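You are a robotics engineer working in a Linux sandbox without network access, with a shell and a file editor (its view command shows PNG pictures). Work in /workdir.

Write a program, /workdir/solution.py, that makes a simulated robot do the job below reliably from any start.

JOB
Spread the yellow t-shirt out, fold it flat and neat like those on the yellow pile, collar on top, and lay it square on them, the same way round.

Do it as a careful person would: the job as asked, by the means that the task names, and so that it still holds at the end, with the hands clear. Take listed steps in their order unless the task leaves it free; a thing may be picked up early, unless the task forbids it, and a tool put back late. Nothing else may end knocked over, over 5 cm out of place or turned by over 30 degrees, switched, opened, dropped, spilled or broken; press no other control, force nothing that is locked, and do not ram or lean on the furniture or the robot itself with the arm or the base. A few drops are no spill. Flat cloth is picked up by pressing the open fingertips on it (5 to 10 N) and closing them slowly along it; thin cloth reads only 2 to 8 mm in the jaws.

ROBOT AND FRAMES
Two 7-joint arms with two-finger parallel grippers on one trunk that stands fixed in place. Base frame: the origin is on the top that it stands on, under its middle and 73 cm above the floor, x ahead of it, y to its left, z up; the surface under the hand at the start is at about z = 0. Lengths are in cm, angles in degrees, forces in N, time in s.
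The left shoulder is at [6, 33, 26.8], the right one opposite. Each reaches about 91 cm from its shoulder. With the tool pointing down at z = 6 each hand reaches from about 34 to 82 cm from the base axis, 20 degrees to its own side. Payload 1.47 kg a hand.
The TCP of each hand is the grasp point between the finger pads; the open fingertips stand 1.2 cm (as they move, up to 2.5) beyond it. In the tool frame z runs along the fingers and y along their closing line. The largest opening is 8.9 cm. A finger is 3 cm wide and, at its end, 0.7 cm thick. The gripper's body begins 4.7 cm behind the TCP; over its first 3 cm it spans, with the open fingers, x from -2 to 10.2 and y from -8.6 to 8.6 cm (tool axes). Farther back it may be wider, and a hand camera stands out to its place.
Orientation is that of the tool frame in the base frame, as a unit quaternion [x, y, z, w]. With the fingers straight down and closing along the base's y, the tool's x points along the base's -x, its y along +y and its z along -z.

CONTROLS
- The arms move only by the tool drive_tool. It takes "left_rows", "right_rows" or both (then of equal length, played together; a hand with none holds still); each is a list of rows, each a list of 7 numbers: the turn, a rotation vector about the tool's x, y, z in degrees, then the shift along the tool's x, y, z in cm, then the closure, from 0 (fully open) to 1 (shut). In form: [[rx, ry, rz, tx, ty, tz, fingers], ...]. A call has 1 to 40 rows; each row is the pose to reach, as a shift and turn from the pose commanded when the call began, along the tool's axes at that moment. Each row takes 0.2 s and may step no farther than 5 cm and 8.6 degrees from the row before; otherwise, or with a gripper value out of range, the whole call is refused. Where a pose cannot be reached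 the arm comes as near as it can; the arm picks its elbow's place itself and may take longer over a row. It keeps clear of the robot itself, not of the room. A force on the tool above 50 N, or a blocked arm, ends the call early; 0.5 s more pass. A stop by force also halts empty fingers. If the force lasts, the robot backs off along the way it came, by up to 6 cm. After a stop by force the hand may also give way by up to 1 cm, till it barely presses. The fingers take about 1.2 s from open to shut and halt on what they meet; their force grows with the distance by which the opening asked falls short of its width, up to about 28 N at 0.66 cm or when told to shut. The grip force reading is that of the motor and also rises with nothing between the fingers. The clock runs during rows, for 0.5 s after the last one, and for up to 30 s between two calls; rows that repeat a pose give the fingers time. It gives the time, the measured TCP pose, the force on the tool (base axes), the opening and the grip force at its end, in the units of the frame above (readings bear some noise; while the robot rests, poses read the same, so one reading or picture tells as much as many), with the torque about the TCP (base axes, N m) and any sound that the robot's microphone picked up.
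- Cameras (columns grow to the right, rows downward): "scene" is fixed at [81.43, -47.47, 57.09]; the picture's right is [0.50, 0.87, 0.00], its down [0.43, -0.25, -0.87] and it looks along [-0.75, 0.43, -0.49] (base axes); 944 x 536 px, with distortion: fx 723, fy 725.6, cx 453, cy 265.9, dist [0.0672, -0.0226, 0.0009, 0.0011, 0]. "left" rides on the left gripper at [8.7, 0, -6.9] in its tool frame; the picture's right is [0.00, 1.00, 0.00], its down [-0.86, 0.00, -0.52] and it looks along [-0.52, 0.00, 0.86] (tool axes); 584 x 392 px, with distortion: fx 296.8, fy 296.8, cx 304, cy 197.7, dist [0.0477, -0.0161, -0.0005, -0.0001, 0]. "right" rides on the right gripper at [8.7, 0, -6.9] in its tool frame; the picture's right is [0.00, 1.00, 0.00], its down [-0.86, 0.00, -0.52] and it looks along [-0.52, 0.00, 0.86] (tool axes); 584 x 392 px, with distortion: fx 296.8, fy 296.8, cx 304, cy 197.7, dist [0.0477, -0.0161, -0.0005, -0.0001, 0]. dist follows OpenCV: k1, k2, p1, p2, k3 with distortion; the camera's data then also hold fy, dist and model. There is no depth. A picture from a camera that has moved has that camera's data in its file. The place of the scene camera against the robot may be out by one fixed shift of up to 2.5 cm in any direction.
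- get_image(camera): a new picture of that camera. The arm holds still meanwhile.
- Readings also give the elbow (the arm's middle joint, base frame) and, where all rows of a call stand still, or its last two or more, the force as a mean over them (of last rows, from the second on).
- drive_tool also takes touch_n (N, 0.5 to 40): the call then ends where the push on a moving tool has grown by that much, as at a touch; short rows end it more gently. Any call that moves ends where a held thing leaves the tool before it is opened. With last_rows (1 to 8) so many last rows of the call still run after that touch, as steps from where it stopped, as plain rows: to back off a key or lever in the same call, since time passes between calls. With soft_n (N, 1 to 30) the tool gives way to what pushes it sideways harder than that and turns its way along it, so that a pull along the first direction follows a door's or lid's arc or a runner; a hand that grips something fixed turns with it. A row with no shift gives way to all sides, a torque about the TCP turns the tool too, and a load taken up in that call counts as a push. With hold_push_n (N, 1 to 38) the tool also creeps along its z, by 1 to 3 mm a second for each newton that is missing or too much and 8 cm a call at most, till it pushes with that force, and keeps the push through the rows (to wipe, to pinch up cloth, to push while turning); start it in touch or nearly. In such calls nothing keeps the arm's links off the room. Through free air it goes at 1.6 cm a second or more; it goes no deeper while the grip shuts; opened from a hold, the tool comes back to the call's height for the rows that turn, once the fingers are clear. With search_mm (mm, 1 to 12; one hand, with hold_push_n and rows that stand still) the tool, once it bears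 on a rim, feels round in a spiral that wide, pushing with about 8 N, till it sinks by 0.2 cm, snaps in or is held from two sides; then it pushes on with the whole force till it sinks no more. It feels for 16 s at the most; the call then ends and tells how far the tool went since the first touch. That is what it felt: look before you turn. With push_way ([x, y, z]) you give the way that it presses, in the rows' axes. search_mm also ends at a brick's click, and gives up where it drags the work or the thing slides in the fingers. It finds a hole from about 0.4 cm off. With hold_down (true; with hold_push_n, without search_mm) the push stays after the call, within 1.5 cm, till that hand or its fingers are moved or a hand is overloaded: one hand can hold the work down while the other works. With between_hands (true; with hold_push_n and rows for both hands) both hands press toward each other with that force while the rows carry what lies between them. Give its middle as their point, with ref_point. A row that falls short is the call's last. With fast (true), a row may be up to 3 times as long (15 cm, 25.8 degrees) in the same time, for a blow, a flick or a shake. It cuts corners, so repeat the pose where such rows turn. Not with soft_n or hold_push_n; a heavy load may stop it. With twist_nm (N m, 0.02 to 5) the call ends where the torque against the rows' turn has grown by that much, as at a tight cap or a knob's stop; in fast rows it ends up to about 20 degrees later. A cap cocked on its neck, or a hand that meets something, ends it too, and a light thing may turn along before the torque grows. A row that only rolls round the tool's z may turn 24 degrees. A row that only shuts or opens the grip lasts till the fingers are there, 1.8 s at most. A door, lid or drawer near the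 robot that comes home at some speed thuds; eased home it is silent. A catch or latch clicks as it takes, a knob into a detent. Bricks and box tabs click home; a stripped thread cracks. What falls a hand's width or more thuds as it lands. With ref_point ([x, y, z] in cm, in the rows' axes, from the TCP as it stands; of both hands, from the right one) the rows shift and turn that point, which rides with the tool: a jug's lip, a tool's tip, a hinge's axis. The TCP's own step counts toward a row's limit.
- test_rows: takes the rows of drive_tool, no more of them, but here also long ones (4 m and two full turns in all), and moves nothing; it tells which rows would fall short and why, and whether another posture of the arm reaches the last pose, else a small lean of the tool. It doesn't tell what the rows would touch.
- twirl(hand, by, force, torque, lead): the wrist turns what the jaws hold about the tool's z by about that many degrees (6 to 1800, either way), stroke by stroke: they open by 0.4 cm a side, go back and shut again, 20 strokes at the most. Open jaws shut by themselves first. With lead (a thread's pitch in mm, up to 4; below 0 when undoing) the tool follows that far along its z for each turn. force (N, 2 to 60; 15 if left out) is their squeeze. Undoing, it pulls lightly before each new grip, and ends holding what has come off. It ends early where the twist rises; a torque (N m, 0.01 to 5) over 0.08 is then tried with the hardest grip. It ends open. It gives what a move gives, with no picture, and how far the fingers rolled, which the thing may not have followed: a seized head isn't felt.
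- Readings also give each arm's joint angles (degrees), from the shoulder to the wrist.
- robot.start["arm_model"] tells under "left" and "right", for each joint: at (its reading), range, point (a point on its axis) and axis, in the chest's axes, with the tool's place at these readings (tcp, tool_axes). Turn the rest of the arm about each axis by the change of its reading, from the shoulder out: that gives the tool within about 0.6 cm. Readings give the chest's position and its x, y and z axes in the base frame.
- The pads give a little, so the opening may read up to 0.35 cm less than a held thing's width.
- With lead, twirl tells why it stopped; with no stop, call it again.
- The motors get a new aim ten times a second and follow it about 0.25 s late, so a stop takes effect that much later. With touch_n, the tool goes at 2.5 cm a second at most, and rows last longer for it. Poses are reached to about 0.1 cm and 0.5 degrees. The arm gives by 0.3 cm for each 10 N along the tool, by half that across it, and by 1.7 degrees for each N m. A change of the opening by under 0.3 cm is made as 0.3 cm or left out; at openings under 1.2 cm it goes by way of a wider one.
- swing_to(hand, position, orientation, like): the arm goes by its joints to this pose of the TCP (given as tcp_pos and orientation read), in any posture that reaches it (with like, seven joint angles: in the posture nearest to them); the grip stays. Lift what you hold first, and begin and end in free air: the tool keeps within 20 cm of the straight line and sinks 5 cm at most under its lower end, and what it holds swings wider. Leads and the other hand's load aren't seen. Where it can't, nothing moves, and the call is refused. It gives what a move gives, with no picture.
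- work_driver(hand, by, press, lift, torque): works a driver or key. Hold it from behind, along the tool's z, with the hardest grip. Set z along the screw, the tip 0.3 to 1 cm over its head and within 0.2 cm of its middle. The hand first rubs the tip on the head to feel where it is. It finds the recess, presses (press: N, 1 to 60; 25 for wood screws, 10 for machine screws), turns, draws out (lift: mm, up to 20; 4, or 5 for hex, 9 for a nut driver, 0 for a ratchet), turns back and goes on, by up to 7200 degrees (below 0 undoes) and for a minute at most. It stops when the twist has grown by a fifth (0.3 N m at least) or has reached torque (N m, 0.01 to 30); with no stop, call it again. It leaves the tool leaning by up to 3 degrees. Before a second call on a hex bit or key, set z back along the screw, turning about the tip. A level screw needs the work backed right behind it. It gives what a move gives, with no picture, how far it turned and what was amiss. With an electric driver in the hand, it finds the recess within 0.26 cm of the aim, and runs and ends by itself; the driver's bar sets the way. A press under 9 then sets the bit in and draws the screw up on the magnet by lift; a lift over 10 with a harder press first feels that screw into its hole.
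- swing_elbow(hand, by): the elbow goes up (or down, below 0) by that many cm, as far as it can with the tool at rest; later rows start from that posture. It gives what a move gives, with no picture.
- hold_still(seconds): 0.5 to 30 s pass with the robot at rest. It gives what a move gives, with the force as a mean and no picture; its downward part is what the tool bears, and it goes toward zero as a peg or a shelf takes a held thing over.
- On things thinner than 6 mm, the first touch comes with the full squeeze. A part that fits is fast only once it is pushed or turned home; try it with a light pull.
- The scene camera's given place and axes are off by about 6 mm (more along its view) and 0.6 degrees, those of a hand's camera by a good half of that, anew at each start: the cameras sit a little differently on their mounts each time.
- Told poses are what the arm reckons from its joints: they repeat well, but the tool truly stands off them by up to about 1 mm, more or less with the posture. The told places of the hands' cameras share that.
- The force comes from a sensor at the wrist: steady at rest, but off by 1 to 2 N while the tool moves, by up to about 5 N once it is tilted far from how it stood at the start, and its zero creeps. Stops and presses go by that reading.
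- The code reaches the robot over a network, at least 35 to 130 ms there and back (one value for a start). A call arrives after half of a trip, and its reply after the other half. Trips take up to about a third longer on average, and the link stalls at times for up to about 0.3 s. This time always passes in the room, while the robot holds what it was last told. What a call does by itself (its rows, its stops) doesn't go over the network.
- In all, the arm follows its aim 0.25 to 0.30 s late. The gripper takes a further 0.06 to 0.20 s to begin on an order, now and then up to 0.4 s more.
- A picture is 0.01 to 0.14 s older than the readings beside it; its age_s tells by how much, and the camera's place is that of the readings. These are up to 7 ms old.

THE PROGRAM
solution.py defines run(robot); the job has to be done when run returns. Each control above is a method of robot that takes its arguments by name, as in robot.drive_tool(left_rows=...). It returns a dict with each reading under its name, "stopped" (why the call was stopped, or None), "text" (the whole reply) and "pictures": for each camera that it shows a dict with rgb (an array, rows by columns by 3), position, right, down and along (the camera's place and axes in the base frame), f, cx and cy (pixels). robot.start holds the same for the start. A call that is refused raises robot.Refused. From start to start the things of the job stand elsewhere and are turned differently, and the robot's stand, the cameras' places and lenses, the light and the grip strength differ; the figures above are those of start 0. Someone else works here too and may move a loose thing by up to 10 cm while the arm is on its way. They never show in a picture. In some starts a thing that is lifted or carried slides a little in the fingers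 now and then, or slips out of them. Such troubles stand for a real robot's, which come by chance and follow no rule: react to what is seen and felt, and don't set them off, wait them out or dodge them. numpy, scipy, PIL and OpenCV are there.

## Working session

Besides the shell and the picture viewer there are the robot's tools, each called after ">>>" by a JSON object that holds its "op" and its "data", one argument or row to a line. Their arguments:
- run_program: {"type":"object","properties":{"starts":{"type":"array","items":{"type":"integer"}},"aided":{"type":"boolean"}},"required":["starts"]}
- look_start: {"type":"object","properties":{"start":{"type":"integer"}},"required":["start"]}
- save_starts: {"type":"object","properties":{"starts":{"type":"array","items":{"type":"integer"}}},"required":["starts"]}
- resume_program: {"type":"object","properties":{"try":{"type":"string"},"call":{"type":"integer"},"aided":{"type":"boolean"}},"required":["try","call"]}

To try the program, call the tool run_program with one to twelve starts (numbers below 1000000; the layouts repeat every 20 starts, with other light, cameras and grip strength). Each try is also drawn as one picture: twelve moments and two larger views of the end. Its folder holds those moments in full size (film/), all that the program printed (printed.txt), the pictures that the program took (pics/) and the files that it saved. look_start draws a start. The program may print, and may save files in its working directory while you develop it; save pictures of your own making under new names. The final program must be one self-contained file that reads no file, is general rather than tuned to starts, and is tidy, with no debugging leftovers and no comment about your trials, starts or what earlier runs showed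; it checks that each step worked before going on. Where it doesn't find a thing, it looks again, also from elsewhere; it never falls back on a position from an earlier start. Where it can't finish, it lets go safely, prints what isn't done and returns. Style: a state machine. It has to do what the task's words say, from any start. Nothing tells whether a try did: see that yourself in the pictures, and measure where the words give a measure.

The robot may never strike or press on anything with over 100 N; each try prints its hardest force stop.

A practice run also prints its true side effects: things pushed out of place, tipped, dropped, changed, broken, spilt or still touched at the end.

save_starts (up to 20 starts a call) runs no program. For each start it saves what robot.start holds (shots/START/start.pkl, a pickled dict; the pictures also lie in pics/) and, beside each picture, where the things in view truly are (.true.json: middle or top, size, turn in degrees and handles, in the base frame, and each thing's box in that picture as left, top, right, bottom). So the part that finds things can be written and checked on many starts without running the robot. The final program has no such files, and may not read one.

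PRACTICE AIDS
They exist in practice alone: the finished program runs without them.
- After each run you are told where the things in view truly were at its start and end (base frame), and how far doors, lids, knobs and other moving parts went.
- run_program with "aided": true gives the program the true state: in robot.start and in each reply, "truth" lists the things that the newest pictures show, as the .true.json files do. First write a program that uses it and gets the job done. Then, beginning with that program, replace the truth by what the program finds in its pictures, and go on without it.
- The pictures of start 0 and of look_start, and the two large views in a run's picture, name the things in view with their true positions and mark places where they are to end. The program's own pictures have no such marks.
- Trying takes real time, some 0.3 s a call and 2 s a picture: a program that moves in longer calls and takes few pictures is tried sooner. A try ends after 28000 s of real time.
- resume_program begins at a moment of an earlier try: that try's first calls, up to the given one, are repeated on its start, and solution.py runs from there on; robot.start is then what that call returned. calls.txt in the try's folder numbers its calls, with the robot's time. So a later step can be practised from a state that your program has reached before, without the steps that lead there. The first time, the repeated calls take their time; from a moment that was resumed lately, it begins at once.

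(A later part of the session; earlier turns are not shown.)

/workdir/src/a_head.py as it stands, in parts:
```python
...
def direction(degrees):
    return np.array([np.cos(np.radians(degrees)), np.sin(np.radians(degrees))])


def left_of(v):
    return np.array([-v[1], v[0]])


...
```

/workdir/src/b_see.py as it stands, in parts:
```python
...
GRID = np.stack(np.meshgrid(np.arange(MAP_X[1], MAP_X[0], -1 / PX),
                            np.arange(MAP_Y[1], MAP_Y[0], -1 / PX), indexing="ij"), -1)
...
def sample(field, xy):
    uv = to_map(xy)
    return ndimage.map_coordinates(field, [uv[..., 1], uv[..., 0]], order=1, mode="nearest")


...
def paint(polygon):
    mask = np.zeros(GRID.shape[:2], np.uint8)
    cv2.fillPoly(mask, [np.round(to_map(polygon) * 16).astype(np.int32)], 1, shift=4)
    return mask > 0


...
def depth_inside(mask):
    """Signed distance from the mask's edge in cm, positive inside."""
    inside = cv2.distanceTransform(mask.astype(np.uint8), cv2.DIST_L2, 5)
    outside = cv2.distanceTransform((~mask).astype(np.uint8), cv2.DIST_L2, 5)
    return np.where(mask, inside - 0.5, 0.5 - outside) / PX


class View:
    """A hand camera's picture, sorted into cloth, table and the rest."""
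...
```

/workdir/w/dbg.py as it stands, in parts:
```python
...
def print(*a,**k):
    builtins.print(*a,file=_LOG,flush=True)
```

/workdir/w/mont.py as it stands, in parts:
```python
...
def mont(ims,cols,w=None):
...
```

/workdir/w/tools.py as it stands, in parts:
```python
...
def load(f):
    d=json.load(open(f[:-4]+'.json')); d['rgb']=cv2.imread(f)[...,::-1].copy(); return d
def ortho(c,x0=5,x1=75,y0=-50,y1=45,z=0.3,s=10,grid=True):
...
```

```bash
cd /workdir; cat src/c_move.py; cat w/dbg.py; cat w/mk.sh
```

```text
# ---------------------------------------------------------------- moving

class Trouble(Exception):
    """A step did not work out; the state machine recovers from it."""


def pose(xy, z, yaw, width, lean=(0.0, 0.0)):
    """TCP place, heading of the camera side, the way the fingers tip (degrees) and the opening."""
    return np.array([xy[0], xy[1], z, yaw, lean[0], lean[1], width], float)


def changed(old, xy=None, z=None, width=None):
    new = np.array(old, float)
    for index, value in ((slice(0, 2), xy), (2, z), (6, width)):
        if value is not None:
            new[index] = value
    return new


def attitude(p):
    return (Rotation.from_rotvec([p[5], -p[4], 0.0], degrees=True)
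            * Rotation.from_euler("xz", [180.0, p[3]], degrees=True))


class Arms:
    """Both arms, moved through poses in the base frame."""

    def __init__(self, robot):
        self.robot = robot
        self.state = robot.start
        model = robot.start["arm_model"]
        self.shoulder = {h: np.array(model[h]["point"][0][:2]) for h in HANDS}
        self.shoulder_z = robot.start["chest position"][2]
        self.joint_sign = {h: np.sign(model[h]["axis"][0][2]) for h in HANDS}
        self.asked_width = {h: FULL_WIDTH if self.width(h) > 1.5 else 0.0 for h in HANDS}

    def width(self, hand):
        return self.state[hand + "_grip_width"]

    def force(self, hand):
        return np.array(self.state[hand + "_ft_force"], float)

    def azimuth(self, hand, xy):
        return heading(np.asarray(xy)[:2] - self.shoulder[hand])

    def radius(self, hand, xy):
        return float(np.linalg.norm(np.asarray(xy)[:2] - self.shoulder[hand]))

    def now(self, hand):
        place = self.state[hand + "_tcp_pos"]
        axes = Rotation.from_quat(self.state[hand + "_orientation"])
        along = axes.apply([0, 0, 1])
        lean = unit(along[:2]) * np.degrees(np.arccos(np.clip(-along[2], -1, 1)))
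        upright = Rotation.from_rotvec([-lean[1], lean[0], 0.0], degrees=True) * axes
        yaw = near_angle(heading(upright.apply([1, 0, 0])), self.azimuth(hand, place))
        return pose(place, place[2], yaw, self.asked_width[hand], lean)

    def wrist_span(self, hand, xy, z, lean):
        s, c = np.sin(np.radians(lean)), np.cos(np.radians(lean))
        return np.hypot(self.radius(hand, xy) - 24.7 * s - 7.6 * c, z + 24.7 * c - 7.6 * s - self.shoulder_z)

    def reach(self, hand, xy, z, yaw, width=0.0):
        """A pose with the fingers down, or leaning outward as far as the arm's length asks for."""
        lean = next((a for a in range(0, 70, 3) if self.wrist_span(hand, xy, z, a) < 60.5), 70)
        return pose(xy, z, yaw, width, lean * direction(self.azimuth(hand, xy)))

    def overlook(self, hand, xy, height, yaw=0.0):
        """The pose that puts the hand's camera that high over a place, looking straight down."""
        ahead = direction(yaw)
        return pose(np.asarray(xy) - 3.9 * ahead, height - 10.4, yaw, FULL_WIDTH, 31.0 * ahead)

    def swing(self, hand, goal):
        azimuth, sign = self.azimuth(hand, goal), self.joint_sign[hand]
        like = [sign * azimuth, -20.0, 0.0, 110.0, 0.0, 75.0, sign * (azimuth - goal[3])]
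        self.state = self.robot.swing_to(hand=hand, position=goal[:3].tolist(), like=[float(a) for a in like],
                                         orientation=attitude(goal).as_quat().tolist())

    def move(self, paths, step=4.8, turn=8.2, **options):
        """Drives the hands together through their lists of poses; a number in a list is a pause in rows."""
        paths = {h: path if isinstance(path, list) else [path] for h, path in paths.items()}
        at = {h: self.now(h) for h in paths}
        rows = {h: [] for h in paths}
        for index in range(max(map(len, paths.values()))):
            count, goal = 1, {}
            for h, path in paths.items():
                entry = path[index] if index < len(path) else 1
                goal[h] = at[h] if np.isscalar(entry) else entry
                change = goal[h] - at[h]
                count = max(count, entry if np.isscalar(entry) else 1,
                            int(np.ceil(np.linalg.norm(change[:3]) / step)),
                            int(np.ceil(self._turn_between(at[h], goal[h]) / turn)))
            for h in paths:
                rows[h] += [at[h] + (goal[h] - at[h]) * (k + 1) / count for k in range(count)]
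            at = goal
        return self.play(rows, **options)

    @staticmethod
    def _turn_between(a, b):
        steps = [attitude(a + (b - a) * u) for u in np.linspace(0, 1, 7)]
        return 6 * max(np.degrees((p.inv() * q).magnitude()) for p, q in zip(steps, steps[1:]))

    def play(self, rows, **options):
        total = len(next(iter(rows.values())))
        for first in range(0, total, 40):
            call = {}
            for h, poses in rows.items():
                start = self.now(h)
                back = attitude(start).inv()
                call[h + "_rows"] = [[*(back * attitude(p)).as_rotvec(degrees=True).tolist(),
                                      *back.apply(p[:3] - start[:3]).tolist(),
                                      float(np.clip(1 - p[6] / FULL_WIDTH, 0, 1))]
                                     for p in poses[first:first + 40]]
            self.state = self.robot.drive_tool(**call, **options)
            for h, poses in rows.items():
                self.asked_width[h] = poses[first:first + 40][-1][6]
            if self.state["stopped"]:
                return False
        return all(np.linalg.norm(self.now(h)[:3] - poses[-1][:3]) < 2.5 for h, poses in rows.items())

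    def view(self, hand):
        return View(self.robot.get_image(camera=hand)["pictures"][hand], self.width(hand))


import time
T0=time.time()
class Spy:
    def __init__(s,r):
        s.r=r; s.start=r.start; s.Refused=r.Refused; s.truth=r.start.get('truth'); s.n=0
    def __getattr__(s,name):
        f=getattr(s.r,name)
        def g(**kw):
            L=f(**kw); s.n+=1
            if name=='get_image':
                t=''
                if L.get('truth'):
                    s.truth=L['truth']
                    for x in L['truth']:
                        if x['name']=='yellow t-shirt': t=f"own {x['own_corners']} neck {x['neck']} open {x['lies_open']} top {x['top_z']}"
                print(f"  #{s.n} pic {kw['camera']} {t}",flush=True)
            elif name!='test_rows':
                n=len(kw.get('left_rows') or kw.get('right_rows') or [])
                notes=[l for l in L['text'].split('\n') if not l.startswith(('clock','left_','right_','chest','left joints','right joints'))]
                print(f"  #{s.n} {name[:5]}{n} t={L['clock']} R={time.time()-T0:.0f}",*[f"|{h[0]} {L[h+'_tcp_pos']} F{L[h+'_ft_force']} w{L[h+'_grip_width']} q3={L[h+'_joint angles'][2]:.0f} q7={L[h+'_joint angles'][6]:.0f}" for h in HANDS],*notes,flush=True)
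            return L
        return g
import builtins
_LOG=open('log.txt','w')
def print(*a,**k):
    builtins.print(*a,file=_LOG,flush=True)
#!/bin/bash
cd /workdir; (cat src/[a-c]_*.py; echo -n "IDS="; cat w/ids.txt; cat w/dbg.py "$@") > solution.py; python3 -m py_compile solution.py; date
```

```bash
cd /workdir; cat w/e4.py; cat w/tools.py; cat w/mont.py; ls runs/006_start0 runs/006_start0/pics
```

```text
def corner_at(mask,tip):
    d=np.linalg.norm(GRID-tip,axis=-1)
    near=mask&(d<4.5); c=GRID[near].mean(0); return unit(tip-c)
def pointed(mask,hid):
    o=outline(mask); k=disc(3*PX).astype(np.float32)
    f=cv2.filter2D((mask|hid).astype(np.float32),-1,k/k.sum())
    return o[np.argmin(sample(f,o))]
def pinch(A,G,w=4.0):
    """G: hand -> (point, outward dir)"""
    P={}
    for h,(p,d) in G.items():
        az=A.azimuth(h,p); yaw=near_angle(heading(d),az+SIDE[h]*50,180)
        P[h]=pose(p,tip_depth(w)-0.1,yaw,w)
    A.move({h:[changed(P[h],z=11)] for h in P},step=10,turn=20,fast=True)
    A.move({h:[changed(P[h],z=4),P[h],1] for h in P})
    A.move({h:[changed(A.now(h),width=0)] for h in P})
def cloth(v,keep,z=0.4):
    m=v.onto(~v.table&v.clear,z)&keep; y=v.onto(v.yellow,z)
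    m=grow(grow(ndimage.binary_fill_holes(m),-0.25),0.25)
    return max(blobs(m,10),key=lambda b:area(b&y))
def run(robot):
    robot=Spy(robot); A=Arms(robot)
    sid=IDS[tuple(robot.start['right_tcp_pos'])]; print('start',sid)
    def truth(n): return [t for t in robot.truth+robot.start['truth'] if t['name']==n][0]
    def look():
        A.move({'left':[changed(A.now('left'),z=14),A.overlook('left',(44,22),55)],'right':[changed(A.now('right'),z=14),A.overlook('right',(44,-10),55)]},step=10,turn=20,fast=True)
        return A.view('left'),A.view('right')
    A.swing('left',A.overlook('left',(42,22),55)); A.swing('right',A.overlook('right',(42,-16),55))
    vl,vr=A.view('left'),A.view('right')
    pile=truth('folded yellow t-shirt'); pc=np.array(pile['centre'][:2]); u=direction(pile['yaw']+90)
    pm=paint([pc+a*12.5*u+b*11*left_of(u) for a,b in ((1,1),(1,-1),(-1,-1),(-1,1))])
    cand=np.array(truth('gift candle')['centre'][:2]); xe=cand[0]+16
    keep=~grow(pm,2)&(GRID[...,0]<xe)&(GRID[...,1]>cand[1]+3.5)&(GRID[...,1]<cand[1]+83)
    yc=(cand[1]+3+pc[1]-10.5)/2; lane=xe-17
    m=cloth(vr,keep,1.0); tip=pointed(m,~vr.onto(vr.clear,1.0)); d=corner_at(m,tip); print('tip',tip,d)
    h=VAR[sid]['first']
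    wait=lambda o: A.overlook(o,(46,SIDE[o]*40),42,SIDE[o]*20)
    A.move({OTHER[h]:wait(OTHER[h])},step=10,turn=20,fast=True)
    pinch(A,{h:(tip-1.8*d,d)},5)
    for k in range(VAR[sid]['tails']):
        o=OTHER[h]; s=SIDE[h]; yaw=A.now(h)[3]
        top=A.reach(h,(lane-9,-s*8),56 if k==0 else 62,s*30)
        end=A.reach(h,(lane,s*31 if s>0 else cand[1]+13),19 if k==0 else 27,s*80)
        A.move({h:[changed(A.now(h),z=14),top,1,end],o:[changed(A.now(o),z=24),wait(o),1,A.overlook(o,(lane,end[1]-s*36),40,SIDE[o]*20)]})
        v=A.view(o); m=cloth(v,keep); ol=outline(m); tip=ol[np.argmax(np.linalg.norm(ol-end[:2],axis=1))]; d=corner_at(m,tip); print('tail',tip,d)
        pinch(A,{o:(tip-2.3*d,d)})
        if k+1<VAR[sid]['tails']:
            low=changed(end,xy=end[:2]-[0,s*6],z=12)
            A.move({h:[low,changed(low,width=5)]}); h=o
    def stretch_lay(d0,d1,z,drop):
        c=np.array([xe-40,yc+3])
        P=lambda c,d,z,ang=0:{h:A.reach(h,c+SIDE[h]*d/2*direction(90+ang),z,SIDE[h]*90+ang) for h in HANDS}
        a=P(c,d0,z)
        A.move({h:[changed(A.now(h),z=max(10,A.now(h)[2])),a[h],1] for h in HANDS})
        b=P(c,d1,z)
        A.move(b,step=0.5,touch_n=4)
        d=np.linalg.norm(A.now('left')[:2]-A.now('right')[:2]); print('stretched',d); A.view('left'); robot.get_image(camera='scene')
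        d-=1.0
        if VAR[sid]['shake']:
            a,b=P(c,d,z),P(c+[7,0],d,z+7)
            A.move({h:[a[h],b[h],a[h],b[h],a[h],2] for h in HANDS},step=14,turn=24,fast=True)
            robot.get_image(camera='scene')
        ye=max(yc,cand[1]+3+7+d/2)
        a=P(np.array([xe-50,yc+2]),d,drop+4); b=P(np.array([xe-11,ye]),d,4.0,8); b2={h:changed(b[h],z=3) for h in HANDS}
        A.move({h:[a[h],1,b[h],b2[h],changed(b2[h],width=4)] for h in HANDS})
        return look()
    stretch_lay(38,62,42,30)
    t=truth('yellow t-shirt'); C=np.array(t['own_corners'])[:,:2]; cen=np.array(t['centre'][:2])
    pair=C[:2] if VAR[sid]['pair']=='hem' else C[2:]
    pair=pair[np.argsort(-pair[:,1])]
    if np.linalg.norm(pair[0]-pair[1])<20: return
    pinch(A,{h:(p-1.0*unit(p-cen),unit(p-cen)) for h,p in zip(HANDS,pair)})
    if VAR[sid]['pair']=='hem': stretch_lay(22,40,50,42)
    else: stretch_lay(36,60,46,36)
V=lambda f,t,s,p:dict(first=f,tails=t,shake=s,pair=p)
VAR={0:V('right',1,0,'hem'),2:V('right',1,1,'hem'),3:V('left',1,1,'hem'),5:V('right',2,0,'sleeve'),6:V('right',2,1,'sleeve'),7:V('left',2,1,'sleeve'),11:V('left',2,0,'sleeve'),12:V('left',1,0,'hem')}
import json,glob,sys,pickle,os
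import numpy as np, cv2
sys.path.insert(0,'/workdir/w')
from mont import mont
np.set_printoptions(precision=1,suppress=True,linewidth=200)
for f in sorted(glob.glob('/workdir/src/[a-y]_*.py')): exec(compile(open(f).read(),f,'exec'))
def load(f):
    d=json.load(open(f[:-4]+'.json')); d['rgb']=cv2.imread(f)[...,::-1].copy(); return d
def ortho(c,x0=5,x1=75,y0=-50,y1=45,z=0.3,s=10,grid=True):
    X,Y=np.meshgrid(x1-np.arange(int((x1-x0)*s))/s,y1-np.arange(int((y1-y0)*s))/s,indexing='ij')
    uv=c.project(np.stack([X,Y,X*0+z],-1)).astype(np.float32)
    im=cv2.remap(c.rgb[...,::-1],uv[...,0],uv[...,1],cv2.INTER_CUBIC)
    if grid:
        for x in range(-20,100,10):
            for y in range(-80,80,10):
                p=(int((y1-y)*s),int((x1-x)*s)); cv2.drawMarker(im,p,(0,0,0),cv2.MARKER_CROSS,6)
            cv2.putText(im,str(x),(2,int((x1-x)*s)+4),0,.4,(0,0,255),1)
        for y in range(-80,80,10): cv2.putText(im,str(y),(int((y1-y)*s)-10,12),0,.4,(0,0,255),1)
    return im
def edge(im,m,col):
    c,_=cv2.findContours(m.astype(np.uint8),cv2.RETR_LIST,cv2.CHAIN_APPROX_NONE); cv2.drawContours(im,c,-1,col,1)
import cv2,sys,numpy as np
def mont(ims,cols,w=None):
    if w is None: w=ims[0].shape[1]
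    h=int(ims[0].shape[0]*w/ims[0].shape[1])
    o=[]
    for i in ims:
        s=min(w/i.shape[1],h/i.shape[0])
        r=cv2.resize(i,(min(w,int(i.shape[1]*s+.5)),min(h,int(i.shape[0]*s+.5))),interpolation=cv2.INTER_AREA)
        c=np.zeros((h,w,3),np.uint8); c[:r.shape[0],:r.shape[1]]=r; o.append(c)
    while len(o)%cols: o.append(np.zeros_like(o[0]))
    return np.vstack([np.hstack(o[i:i+cols]) for i in range(0,len(o),cols)])
if __name__=='__main__':
    out,cols,w=sys.argv[1],int(sys.argv[2]),int(sys.argv[3])
    ims=[]
    for f in sys.argv[4:]:
        i=cv2.imread(f); cv2.putText(i,f[-28:],(5,20),0,0.6,(0,0,255),2); ims.append(i)
    cv2.imwrite(out,mont(ims,cols,w))
runs/006_start0:
calls.txt
film
film.png
log.txt
pics
printed.txt
solution.py

runs/006_start0/pics:
000_left.json
000_left.png
000_right.json
000_right.png
000_scene.json
000_scene.png
004_left.json
004_left.png
005_right.json
005_right.png
013_left.json
013_left.png
020_left.json
020_left.png
021_scene.json
021_scene.png
025_left.json
025_left.png
026_right.json
026_right.png
```

```bash
cd /workdir; cat runs/006_start0/log.txt | cut -c1-260; ls runs/006_start*/pics/*.png | grep -v 000_ | tr '\n' ' '; python3 w/mont.py w/m.png 4 450 runs/006_start{0,2,3,5,6,7,11,12}/pics/01[2-4]_*.png
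```

```text
start 0
  #1 swing0 t=4.1 R=3 |l [38.13, 21.98, 44.64] F[-1.0, -0.3, -1.1] w8.87 q3=0 q7=30 |r [39.1, -41.77, 33.23] F[-0.1, 0.0, 0.0] w8.87 q3=34 q7=147
  #2 swing0 t=6.9 R=6 |l [38.13, 21.99, 44.63] F[-1.0, -0.3, -1.2] w8.87 q3=0 q7=30 |r [38.05, -15.99, 44.61] F[0.1, 0.1, -0.2] w8.87 q3=3 q7=39
  #3 pic left own [[25.3, -22.8, 0.2], [27.6, -17.1, 0.2], [23.9, -14.9, 1.0], [30.8, -26.7, 0.1]] neck [35.6, -18.2, 1.5] open 0.21 top 7.1
  #4 pic right own [[25.3, -22.8, 0.2], [27.6, -17.1, 0.2], [23.9, -14.9, 1.0], [30.8, -26.7, 0.1]] neck [35.6, -18.2, 1.5] open 0.21 top 7.1
tip [ 38.75 -15.75] [ 0.99990652 -0.01367334]
  #5 drive3 t=8.6 R=11 |l [42.29, 38.64, 31.52] F[-0.8, 0.4, -0.6] w8.87 q3=-15 q7=34 |r [38.04, -16.0, 44.6] F[0.1, 0.1, -0.2] w8.87 q3=3 q7=40
  #6 drive4 t=10.0 R=12 |l [42.33, 38.57, 31.54] F[-0.8, 0.1, -0.8] w8.87 q3=-15 q7=34 |r [37.15, -15.7, 11.01] F[0.0, 0.2, 0.2] w4.99 q3=-8 q7=32
  #7 drive4 t=11.4 R=19 |l [42.33, 38.6, 31.54] F[-1.0, -0.1, -0.7] w8.87 q3=-15 q7=34 |r [37.1, -15.72, 2.53] F[-0.1, -3.0, 9.8] w5.13 q3=-8 q7=29
  #8 drive1 t=13.7 R=43 |l [42.32, 38.6, 31.54] F[-0.8, -0.1, -0.8] w8.87 q3=-15 q7=34 |r [37.22, -15.58, 2.82] F[-1.4, -0.8, 16.2] w0.64 q3=-8 q7=29
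  #9 drive27 t=19.9 R=123 |l [51.32, 3.71, 29.47] F[-1.2, -0.5, -1.0] w8.87 q3=23 q7=79 |r [54.78, -31.14, 18.19] F[0.1, 0.1, -0.5] w0.61 q3=-14 q7=81
  #10 pic left own [[47.1, -22.7, 0.7], [49.5, -13.4, 0.4], [57.7, -27.2, 2.6], [49.8, -30.9, 0.1]] neck [54.9, -29.9, 14.9] open 0.16 top 19.9
tail [ 54.75 -18.  ] [0.13126227 0.99134768]
  #11 drive4 t=22.0 R=151 |l [54.3, -20.17, 10.91] F[-0.3, 0.0, -0.3] w3.97 q3=16 q7=134 |r [54.84, -31.05, 18.27] F[0.0, 0.1, -0.4] w0.61 q3=-14 q7=81
  #12 drive4 t=23.4 R=170 |l [54.81, -20.43, 2.97] F[-0.6, 1.9, 6.8] w4.0 q3=15 q7=134 |r [54.85, -31.05, 18.27] F[0.0, -0.7, -1.0] w0.61 q3=-14 q7=81
  #13 drive1 t=26.2 R=207 |l [54.8, -20.5, 3.02] F[-0.8, 1.3, 7.1] w0.41 q3=15 q7=134 |r [54.84, -31.05, 18.27] F[0.1, -0.7, -0.9] w0.61 q3=-14 q7=81
  #14 drive14 t=29.6 R=274 |l [31.76, 8.62, 41.77] F[-0.4, -19.7, -0.7] w0.35 q3=1 q7=132 |r [31.7, -27.83, 41.97] F[0.3, 19.8, -0.2] w0.35 q3=-3 q7=103
  #15 drive26 t=30.8 R=287 |l [31.41, 8.57, 41.88] F[-0.1, -14.1, -0.6] w0.35 q3=2 q7=132 |r [31.68, -27.55, 41.96] F[0.1, 14.1, -0.3] w0.35 q3=-3 q7=103 stopped in row 3 (left hand): the force on the tool changed by as much as was asked; the commanded pose no
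stretched 36.12100912211618
  #16 pic left own [[31.8, 8.0, 17.8], [32.3, 13.5, 30.5], [34.6, -13.0, 27.2], [30.8, -19.6, 14.3]] neck [32.0, -26.4, 38.8] open 0.15 top 41.6
  #17 pic scene own [[32.2, 7.8, 17.8], [32.3, 13.3, 30.5], [34.8, -13.0, 27.2], [30.7, -19.8, 14.3]] neck [32.0, -26.4, 38.8] open 0.14 top 41.6
  #18 drive17 t=35.6 R=342 |l [58.89, 5.81, 3.03] F[-0.1, 0.0, 0.8] w3.97 q3=-2 q7=125 |r [63.76, -31.58, 3.14] F[0.2, -0.1, -0.1] w3.97 q3=-9 q7=80
  #19 drive8 t=38.5 R=351 |l [40.11, 21.77, 44.5] F[-1.0, -0.2, -1.1] w8.87 q3=-5 q7=34 |r [40.36, -10.1, 44.57] F[0.3, 0.0, -0.2] w8.84 q3=9 q7=44
  #20 pic left own [[39.8, 6.3, 0.2], [53.4, 12.2, 0.2], [50.0, -17.0, 0.1], [36.8, -26.5, 0.4]] neck [62.6, -29.6, 0.3] open 0.62 top 3.2
  #21 pic right own [[39.8, 6.3, 0.2], [53.4, 12.2, 0.2], [50.0, -17.0, 0.1], [36.8, -26.5, 0.4]] neck [62.6, -29.6, 0.3] open 0.62 top 3.2
runs/006_start0/pics/004_left.png runs/006_start0/pics/005_right.png runs/006_start0/pics/013_left.png runs/006_start0/pics/020_left.png runs/006_start0/pics/021_scene.png runs/006_start0/pics/025_left.png runs/006_start0/pics/026_right.png runs/006_start11/pics/004_left.png runs/006_start11/pics/005_right.png runs/006_start11/pics/013_right.png runs/006_start11/pics/020_left.png runs/006_start11/pics/030_left.png runs/006_start11/pics/031_scene.png runs/006_start11/pics/035_left.png runs/006_start11/pics/036_right.png runs/006_start12/pics/004_left.png runs/006_start12/pics/005_right.png runs/006_start12/pics/013_right.png runs/006_start12/pics/021_left.png runs/006_start12/pics/022_scene.png runs/006_start12/pics/026_left.png runs/006_start12/pics/027_right.png runs/006_start2/pics/004_left.png runs/006_start2/pics/005_right.png runs/006_start2/pics/013_left.png runs/006_start2/pics/021_left.png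 runs/006_start2/pics/022_scene.png runs/006_start2/pics/024_scene.png runs/006_start2/pics/028_left.png runs/006_start2/pics/029_right.png runs/006_start3/pics/004_left.png runs/006_start3/pics/005_right.png runs/006_start3/pics/013_right.png runs/006_start3/pics/021_left.png runs/006_start3/pics/022_scene.png runs/006_start3/pics/024_scene.png runs/006_start3/pics/028_left.png runs/006_start3/pics/029_right.png runs/006_start5/pics/004_left.png runs/006_start5/pics/005_right.png runs/006_start5/pics/013_left.png runs/006_start5/pics/020_right.png runs/006_start5/pics/028_left.png runs/006_start5/pics/029_scene.png runs/006_start5/pics/033_left.png runs/006_start5/pics/034_right.png runs/006_start5/pics/042_left.png runs/006_start5/pics/043_scene.png runs/006_start5/pics/047_left.png runs/006_start5/pics/048_right.png runs/006_start6/pics/004_left.png runs/006_start6/pics/005_right.png runs/006_start6/pics/013_left.png runs/006_start6/pics/020_right.png runs/006_start6/pics/029_left.png runs/006_start6/pics/030_scene.png runs/006_start6/pics/032_scene.png runs/006_start6/pics/036_left.png runs/006_start6/pics/037_right.png runs/006_start6/pics/046_left.png runs/006_start6/pics/047_scene.png runs/006_start6/pics/049_scene.png runs/006_start6/pics/053_left.png runs/006_start6/pics/054_right.png runs/006_start7/pics/004_left.png runs/006_start7/pics/005_right.png runs/006_start7/pics/013_right.png runs/006_start7/pics/020_left.png runs/006_start7/pics/028_left.png runs/006_start7/pics/029_scene.png runs/006_start7/pics/031_scene.png runs/006_start7/pics/035_left.png runs/006_start7/pics/036_right.png runs/006_start7/pics/044_left.png runs/006_start7/pics/045_scene.png runs/006_start7/pics/047_scene.png runs/006_start7/pics/051_left.png runs/006_start7/pics/052_right.png 
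```

View /workdir/w/m.png

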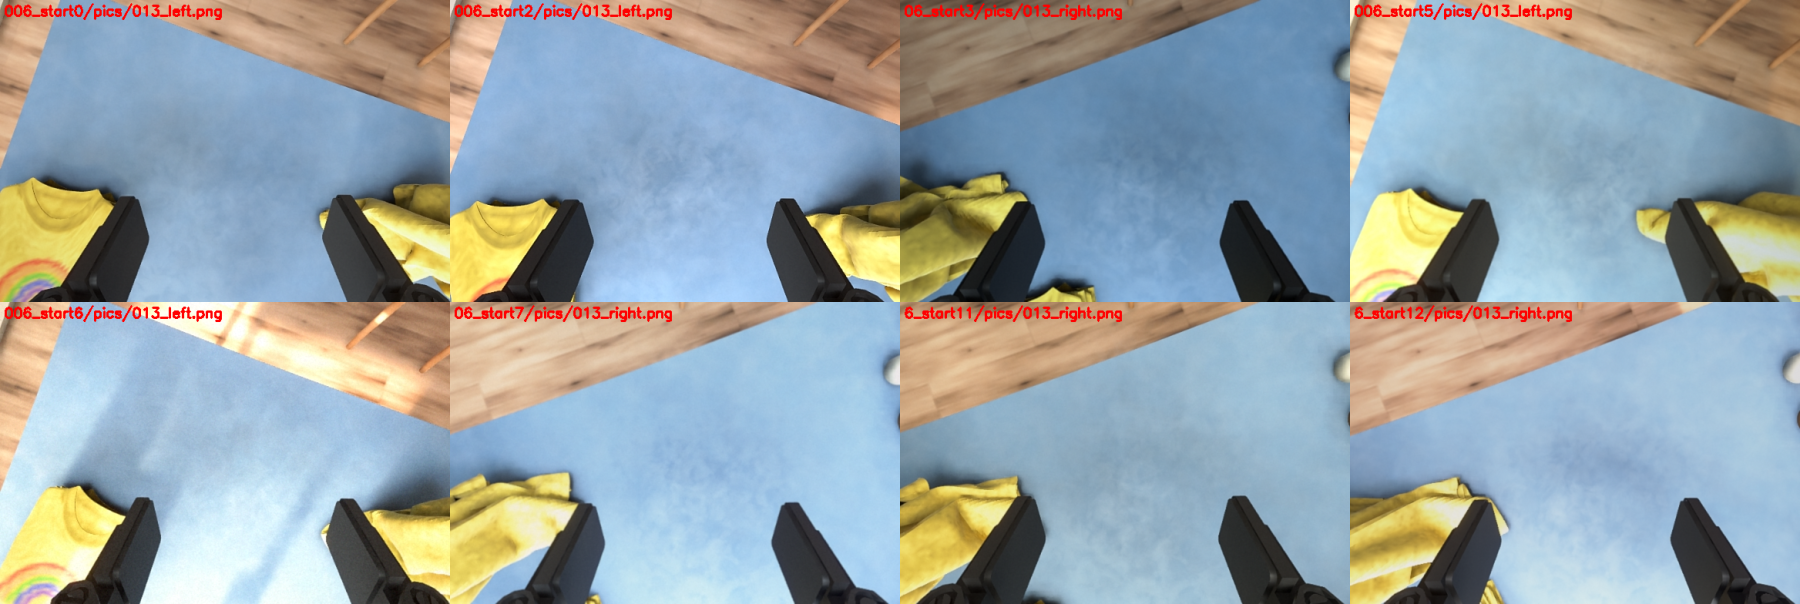

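View /workdir/runs/006_start0/film.png

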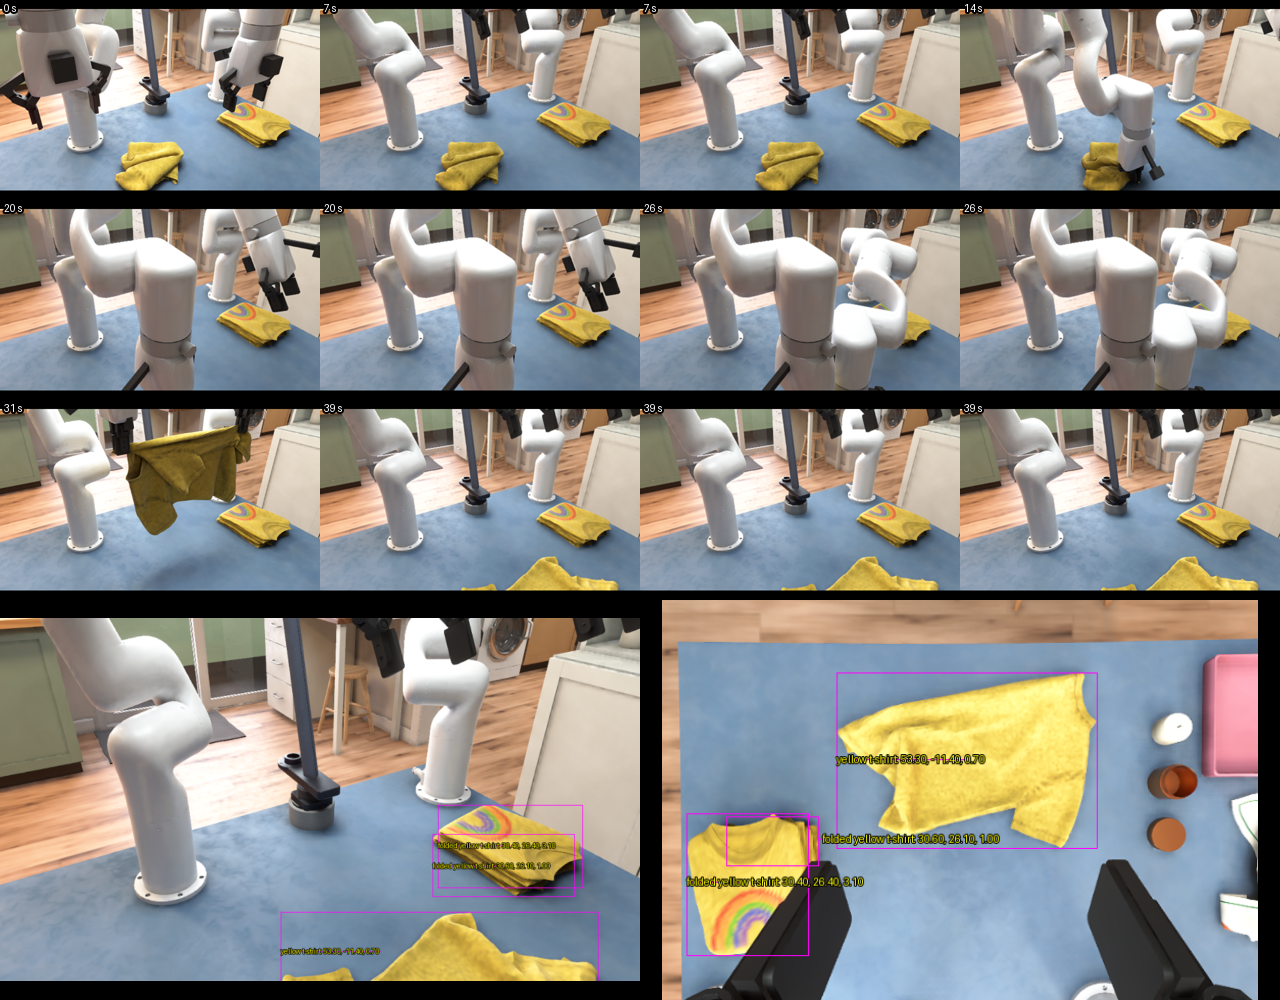

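```bash
cd /workdir; cat > w/t1.py <<'E'
from tools import *
ims=[]
v=View(load('/workdir/runs/006_start0/pics/026_right.png')); a=ortho(v,28,72,-40,20,0.3,15)
v=View(load('/workdir/runs/006_start0/pics/025_left.png')); b=ortho(v,12,56,0,60,4.2,15)
cv2.imwrite('/workdir/w/m.png',np.hstack([a,b]))
fs=['2/pics/029_right','3/pics/029_right','5/pics/034_right','5/pics/048_right','6/pics/037_right','6/pics/054_right','7/pics/036_right','7/pics/052_right','11/pics/036_right','12/pics/027_right']
cv2.imwrite('/workdir/w/m2.png',mont([ortho(View(load(f'/workdir/runs/006_start{f}.png')),15,72,-45,30,0.3,5) for f in fs],5))
E
cd w; python3 t1.py
```

```text
(no output)
```

View /workdir/w/m.png

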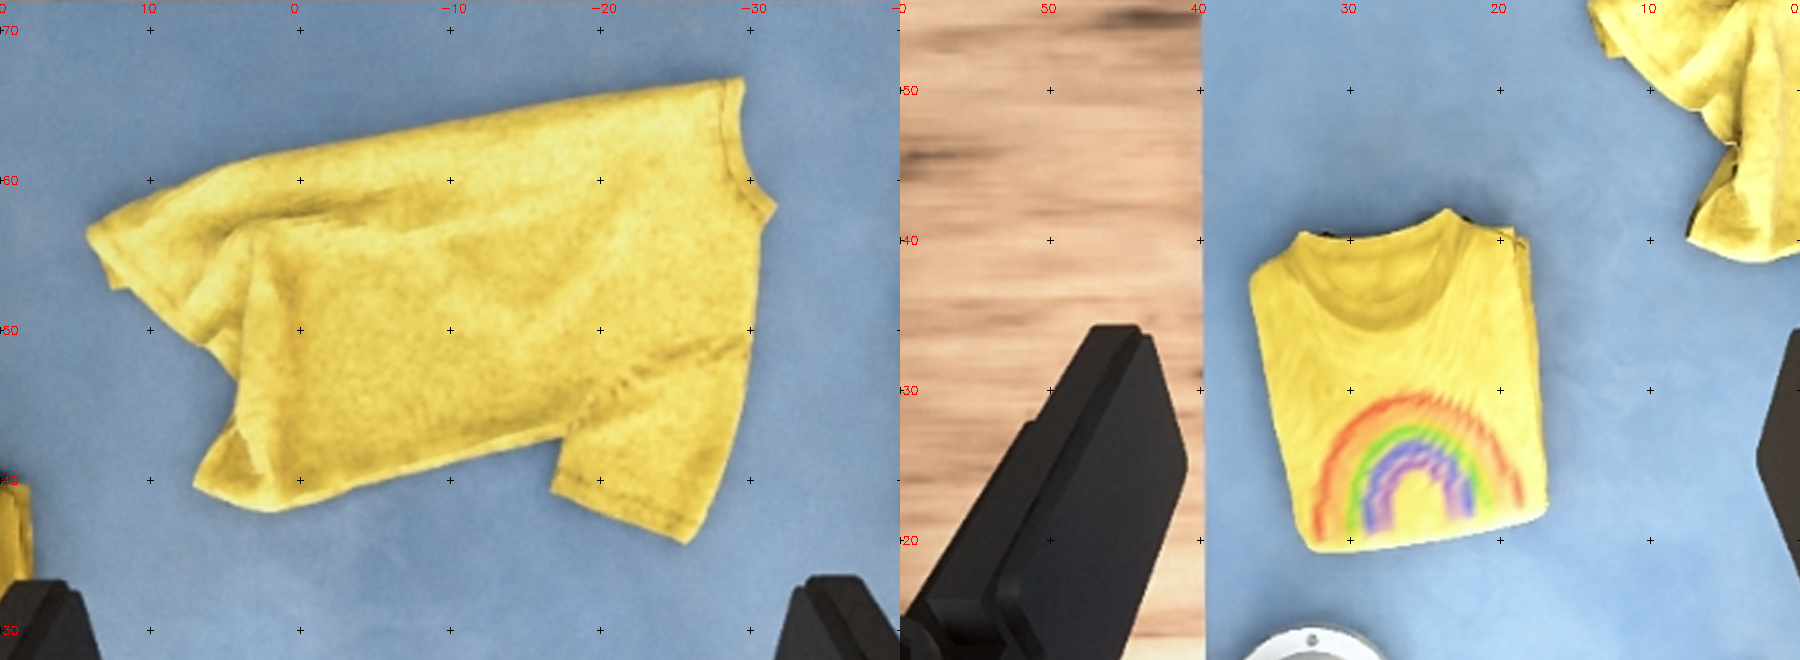

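View /workdir/w/m2.png

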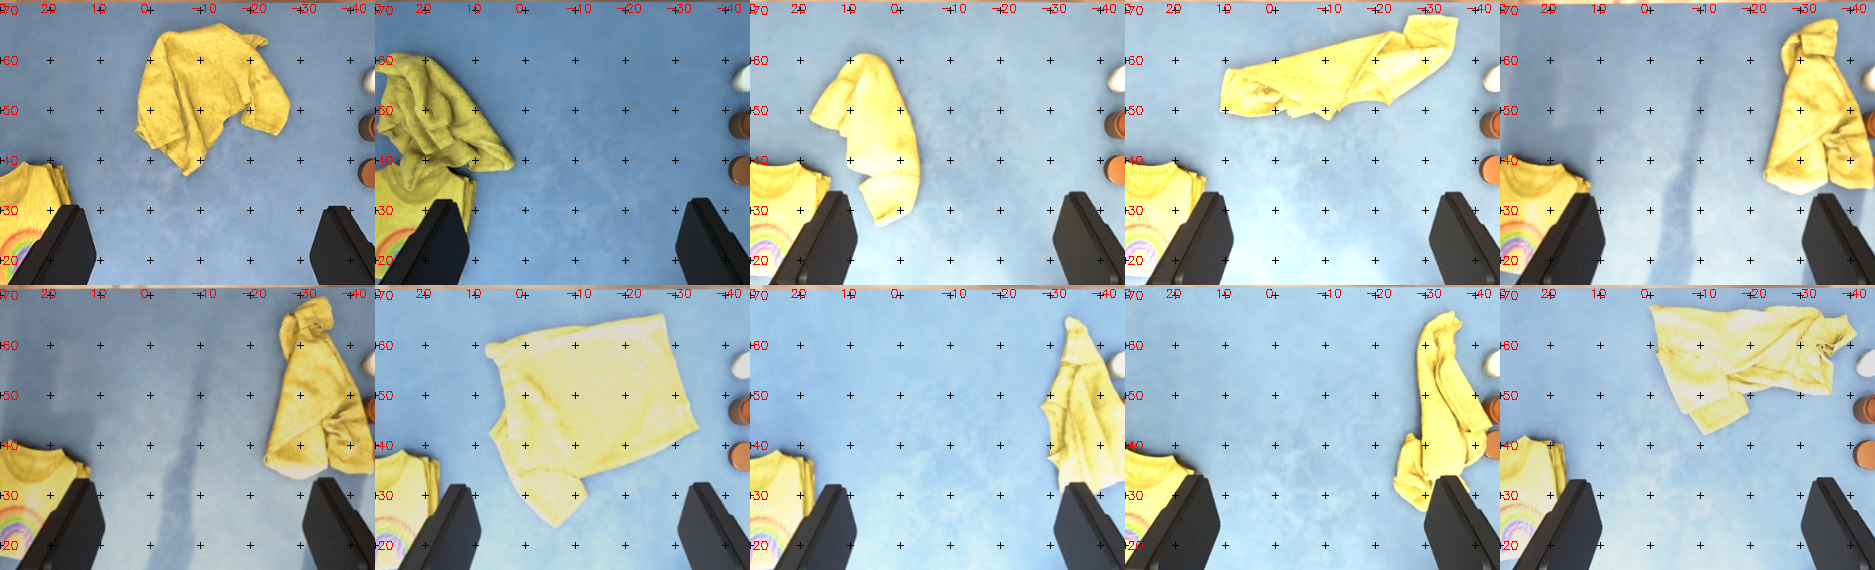

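```bash
cd /workdir/w; cat > t2.py <<'E'
from tools import *
HALF=np.array([[0,-1.6],[2.6,-1.2],[4.85,0],[6.2,-1.3],[13.4,-3.9],[19.5,-7.2],[25.1,-11.5],[19.5,-19.2],[16.15,-17.4],[16.15,-44],[0,-44]])[:,::-1]+[22,0]
T=np.vstack([HALF,(HALF*[1,-1])[-2:0:-1]])
def dense(P,s=1.5):
    return np.vstack([np.linspace(a,b,max(1,int(np.linalg.norm(b-a)/s)),endpoint=False) for a,b in zip(P,np.roll(P,-1,0))])
D=dense(T); ims=[]
for s in range(20):
    tr={}
    for f in glob.glob(f'/workdir/shots/{s}/**/*.true.json',recursive=True):
        j=json.load(open(f)); j=j if isinstance(j,list) else j.get('things',j)
        for t in j:
            if t['name'] not in tr or t['centre'][2]>tr[t['name']]['centre'][2]: tr[t['name']]=t
    if s==0: print(tr.keys())
    p=tr.get('folded yellow t-shirt'); c=tr.get('gift candle')
    if not p or not c: print(s,'missing',p and p['centre'],p and p['yaw'],c and c['centre']); continue
    pc=np.array(p['centre'][:2]);u=direction(p['yaw']+90); c=np.array(c['centre'][:2])
    free=(GRID[...,0]<c[0]+16)&(GRID[...,1]<c[1]+84)&(GRID[...,1]>c[1]-6)&(GRID[...,0]>6)
    free&=~paint([pc+a*11.5*u+b*10*left_of(u) for a,b in ((1,1),(1,-1),(-1,-1),(-1,1))])
    for k in (0,9,18): free&=np.linalg.norm(GRID-c+[k,0],axis=-1)>3
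    for b in ((6,33),(6,-33),(0,0)): free&=np.linalg.norm(GRID-b,axis=-1)>10
    dep=depth_inside(free); C=np.stack(np.meshgrid(np.arange(30,56.),np.arange(-25,20.)),-1).reshape(-1,2)
    out=[]
    for th in range(0,360,15):
        a=direction(th); P=D[:,:1]*a+D[:,1:]*left_of(a)
        cl=sample(dep,C[:,None]+P).min(1); out.append(cl.max())
    print(s,pc,int(p['yaw']+90),c,' '.join(f'{o:4.1f}' for o in out))
print(' '*30,' '.join(f'{o:4d}' for o in range(0,360,15)))
E
python3 t2.py
```

```text
dict_keys(['yellow t-shirt', 'candle tin lid', 'gift candle tin', 'gift candle', 'leaf cloth', 'folded yellow t-shirt', 'pink gift tray'])
0 [30.4 26.4] 8 [ 56. -44.]  6.8  5.9  4.9  3.5  4.1  4.0  5.8  5.9  4.4  3.9  3.7  5.0  5.5  4.6  5.2  3.4  4.1  5.2  4.8  3.9  4.6  3.5  3.3  4.2
1 [27.1 23.4] 7 [ 51. -39.]  3.1  3.4  0.7  0.0  0.4  1.8  2.8  1.7  1.3  0.7  0.2  1.2  1.6  1.3  1.7  0.9  0.2  1.0  2.1  1.7  0.8 -0.6 -0.5  1.3
2 [28.5 24.1] 21 [ 56. -44.]  5.3  6.2  4.5  2.1  2.6  3.9  5.8  5.4  3.9  3.9  3.7  4.4  4.3  3.1  4.7  4.0  4.0  4.6  3.8  3.9  4.6  3.1  2.6  3.0
3 [28.8 19.9] -4 [ 56. -44.]  4.7  4.6  2.1  0.7  1.1  1.8  2.9  2.6  1.5  0.6  0.9  1.4  3.1  2.8  2.6  1.9  1.6  1.6  2.9  2.8  1.6  0.6  0.7  1.9
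4 [22.7 15.5] -11 [ 46. -44.]  0.9  2.3 -0.1 -1.7 -1.8 -1.3  0.1 -0.1 -0.6 -1.4 -1.1 -0.5 -0.1  0.2  0.1 -0.1 -0.4 -0.9 -1.2 -1.1 -0.5 -1.1 -0.8 -0.0
5 [29.  24.8] -4 [ 56. -44.]  6.7  5.9  3.6  2.8  3.3  3.9  5.1  4.7  3.2  2.7  2.7  3.4  4.9  4.6  4.7  3.3  2.6  3.9  4.4  3.9  3.6  2.4  2.7  4.1
6 [29.6 24. ] -11 [ 56. -44.]  5.8  5.4  3.1  2.6  2.6  3.4  4.5  4.1  2.7  1.9  2.0  2.6  4.7  5.0  3.9  2.9  2.1  3.5  3.8  3.6  2.8  2.1  2.4  4.1
7 [28.3 26.4] 7 [ 56. -44.]  6.9  6.4  4.9  3.5  4.1  4.1  5.8  5.9  4.4  4.0  3.7  5.0  5.5  4.6  5.7  4.0  4.2  5.3  4.8  3.9  4.6  3.6  3.3  4.3
8 [29.9 16.4] -15 [ 56. -44.]  2.6  4.1  1.3  0.0 -0.1 -0.3  0.9  0.5  0.2  0.3  0.7  1.4  1.8  1.9  0.7  0.9  0.6  0.3  0.7  0.7  0.5  0.9  1.7  2.5
9 [31.1 20.5] -5 [ 56. -44.]  4.3  4.3  1.9  1.4  1.3  1.9  3.0  2.6  1.9  0.5  0.7  1.7  3.5  3.1  2.3  1.6  0.7  1.8  2.9  2.6  1.6  0.8  0.9  2.5
10 [29.5 23.6] 16 [ 56. -39.]  3.6  4.4  2.1  0.5  0.4  1.9  3.4  2.7  1.9  1.4  1.6  2.2  2.3  2.5  2.4  1.9  1.5  1.6  2.1  3.6  1.9  0.2  0.2  1.3
11 [28.4 25.9] -12 [ 56. -44.]  6.5  6.4  3.6  3.1  3.2  3.9  5.0  5.2  3.2  2.8  3.3  3.4  5.3  5.4  5.1  3.9  2.9  4.1  4.4  3.9  3.7  2.7  3.0  4.9
12 [30.5 25.4] 13 [ 56. -44.]  6.3  5.7  4.5  2.8  3.3  3.9  5.8  5.8  3.9  3.9  3.7  4.5  4.9  3.9  5.2  3.4  3.9  4.6  4.4  3.9  4.6  2.9  2.9  3.4
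13 [32.8 19.3] 11 [ 56. -44.]  3.5  3.4  1.7  0.4  0.5  2.1  3.0  2.6  1.9  0.9  1.2  1.9  2.3  2.1  2.2  0.9  0.8  1.6  2.1  3.4  1.4 -0.1  0.1  1.3
14 [29.4 37.8] 0 [ 56. -34.]  7.5  6.4  4.6  3.4  4.9  5.3  6.8  5.6  4.9  4.3  4.2  5.0  6.5  5.1  5.7  4.0  4.5  5.4  7.5  5.9  4.7  3.6  3.6  5.3
15 [30.2 33.3] -4 [ 56. -34.]  5.9  5.4  2.8  2.8  2.6  3.4  4.9  3.9  2.7  2.1  2.0  2.9  5.2  3.9  3.5  2.4  1.6  3.4  5.1  4.1  2.6  1.3  1.7  3.7
16 [28.2 20.3] 18 [ 56. -44.]  3.9  5.4  2.8  0.7  1.1  2.7  4.2  3.8  2.7  2.3  2.7  3.0  3.1  1.8  3.0  2.9  2.4  2.6  2.9  3.7  2.9  1.3  1.0  1.8
17 [29.9 24.7] -12 [ 56. -39.]  4.3  4.4  1.9  1.5  0.5  1.1  2.5  1.9  1.0  0.4  0.5  1.2  3.7  3.5  2.2  1.8  1.3  1.8  2.5  2.4  1.3  0.3  0.7  2.6
18 [31.3 21.9] 7 [ 56. -44.]  5.1  4.4  2.9  1.4  1.9  3.4  4.3  3.7  2.8  1.7  2.0  2.6  3.5  3.1  3.3  1.9  1.7  2.7  3.8  3.6  2.3  1.4  1.1  2.4
19 [28.5 20.3] 10 [ 56. -44.]  4.3  5.0  2.4  0.7  1.5  2.9  3.9  3.4  2.0  1.6  2.0  2.6  3.1  1.9  3.3  2.4  1.6  2.5  2.9  3.6  2.5  0.8  0.9  1.9
                                  0   15   30   45   60   75   90  105  120  135  150  165  180  195  210  225  240  255  270  285  300  315  330  345
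```

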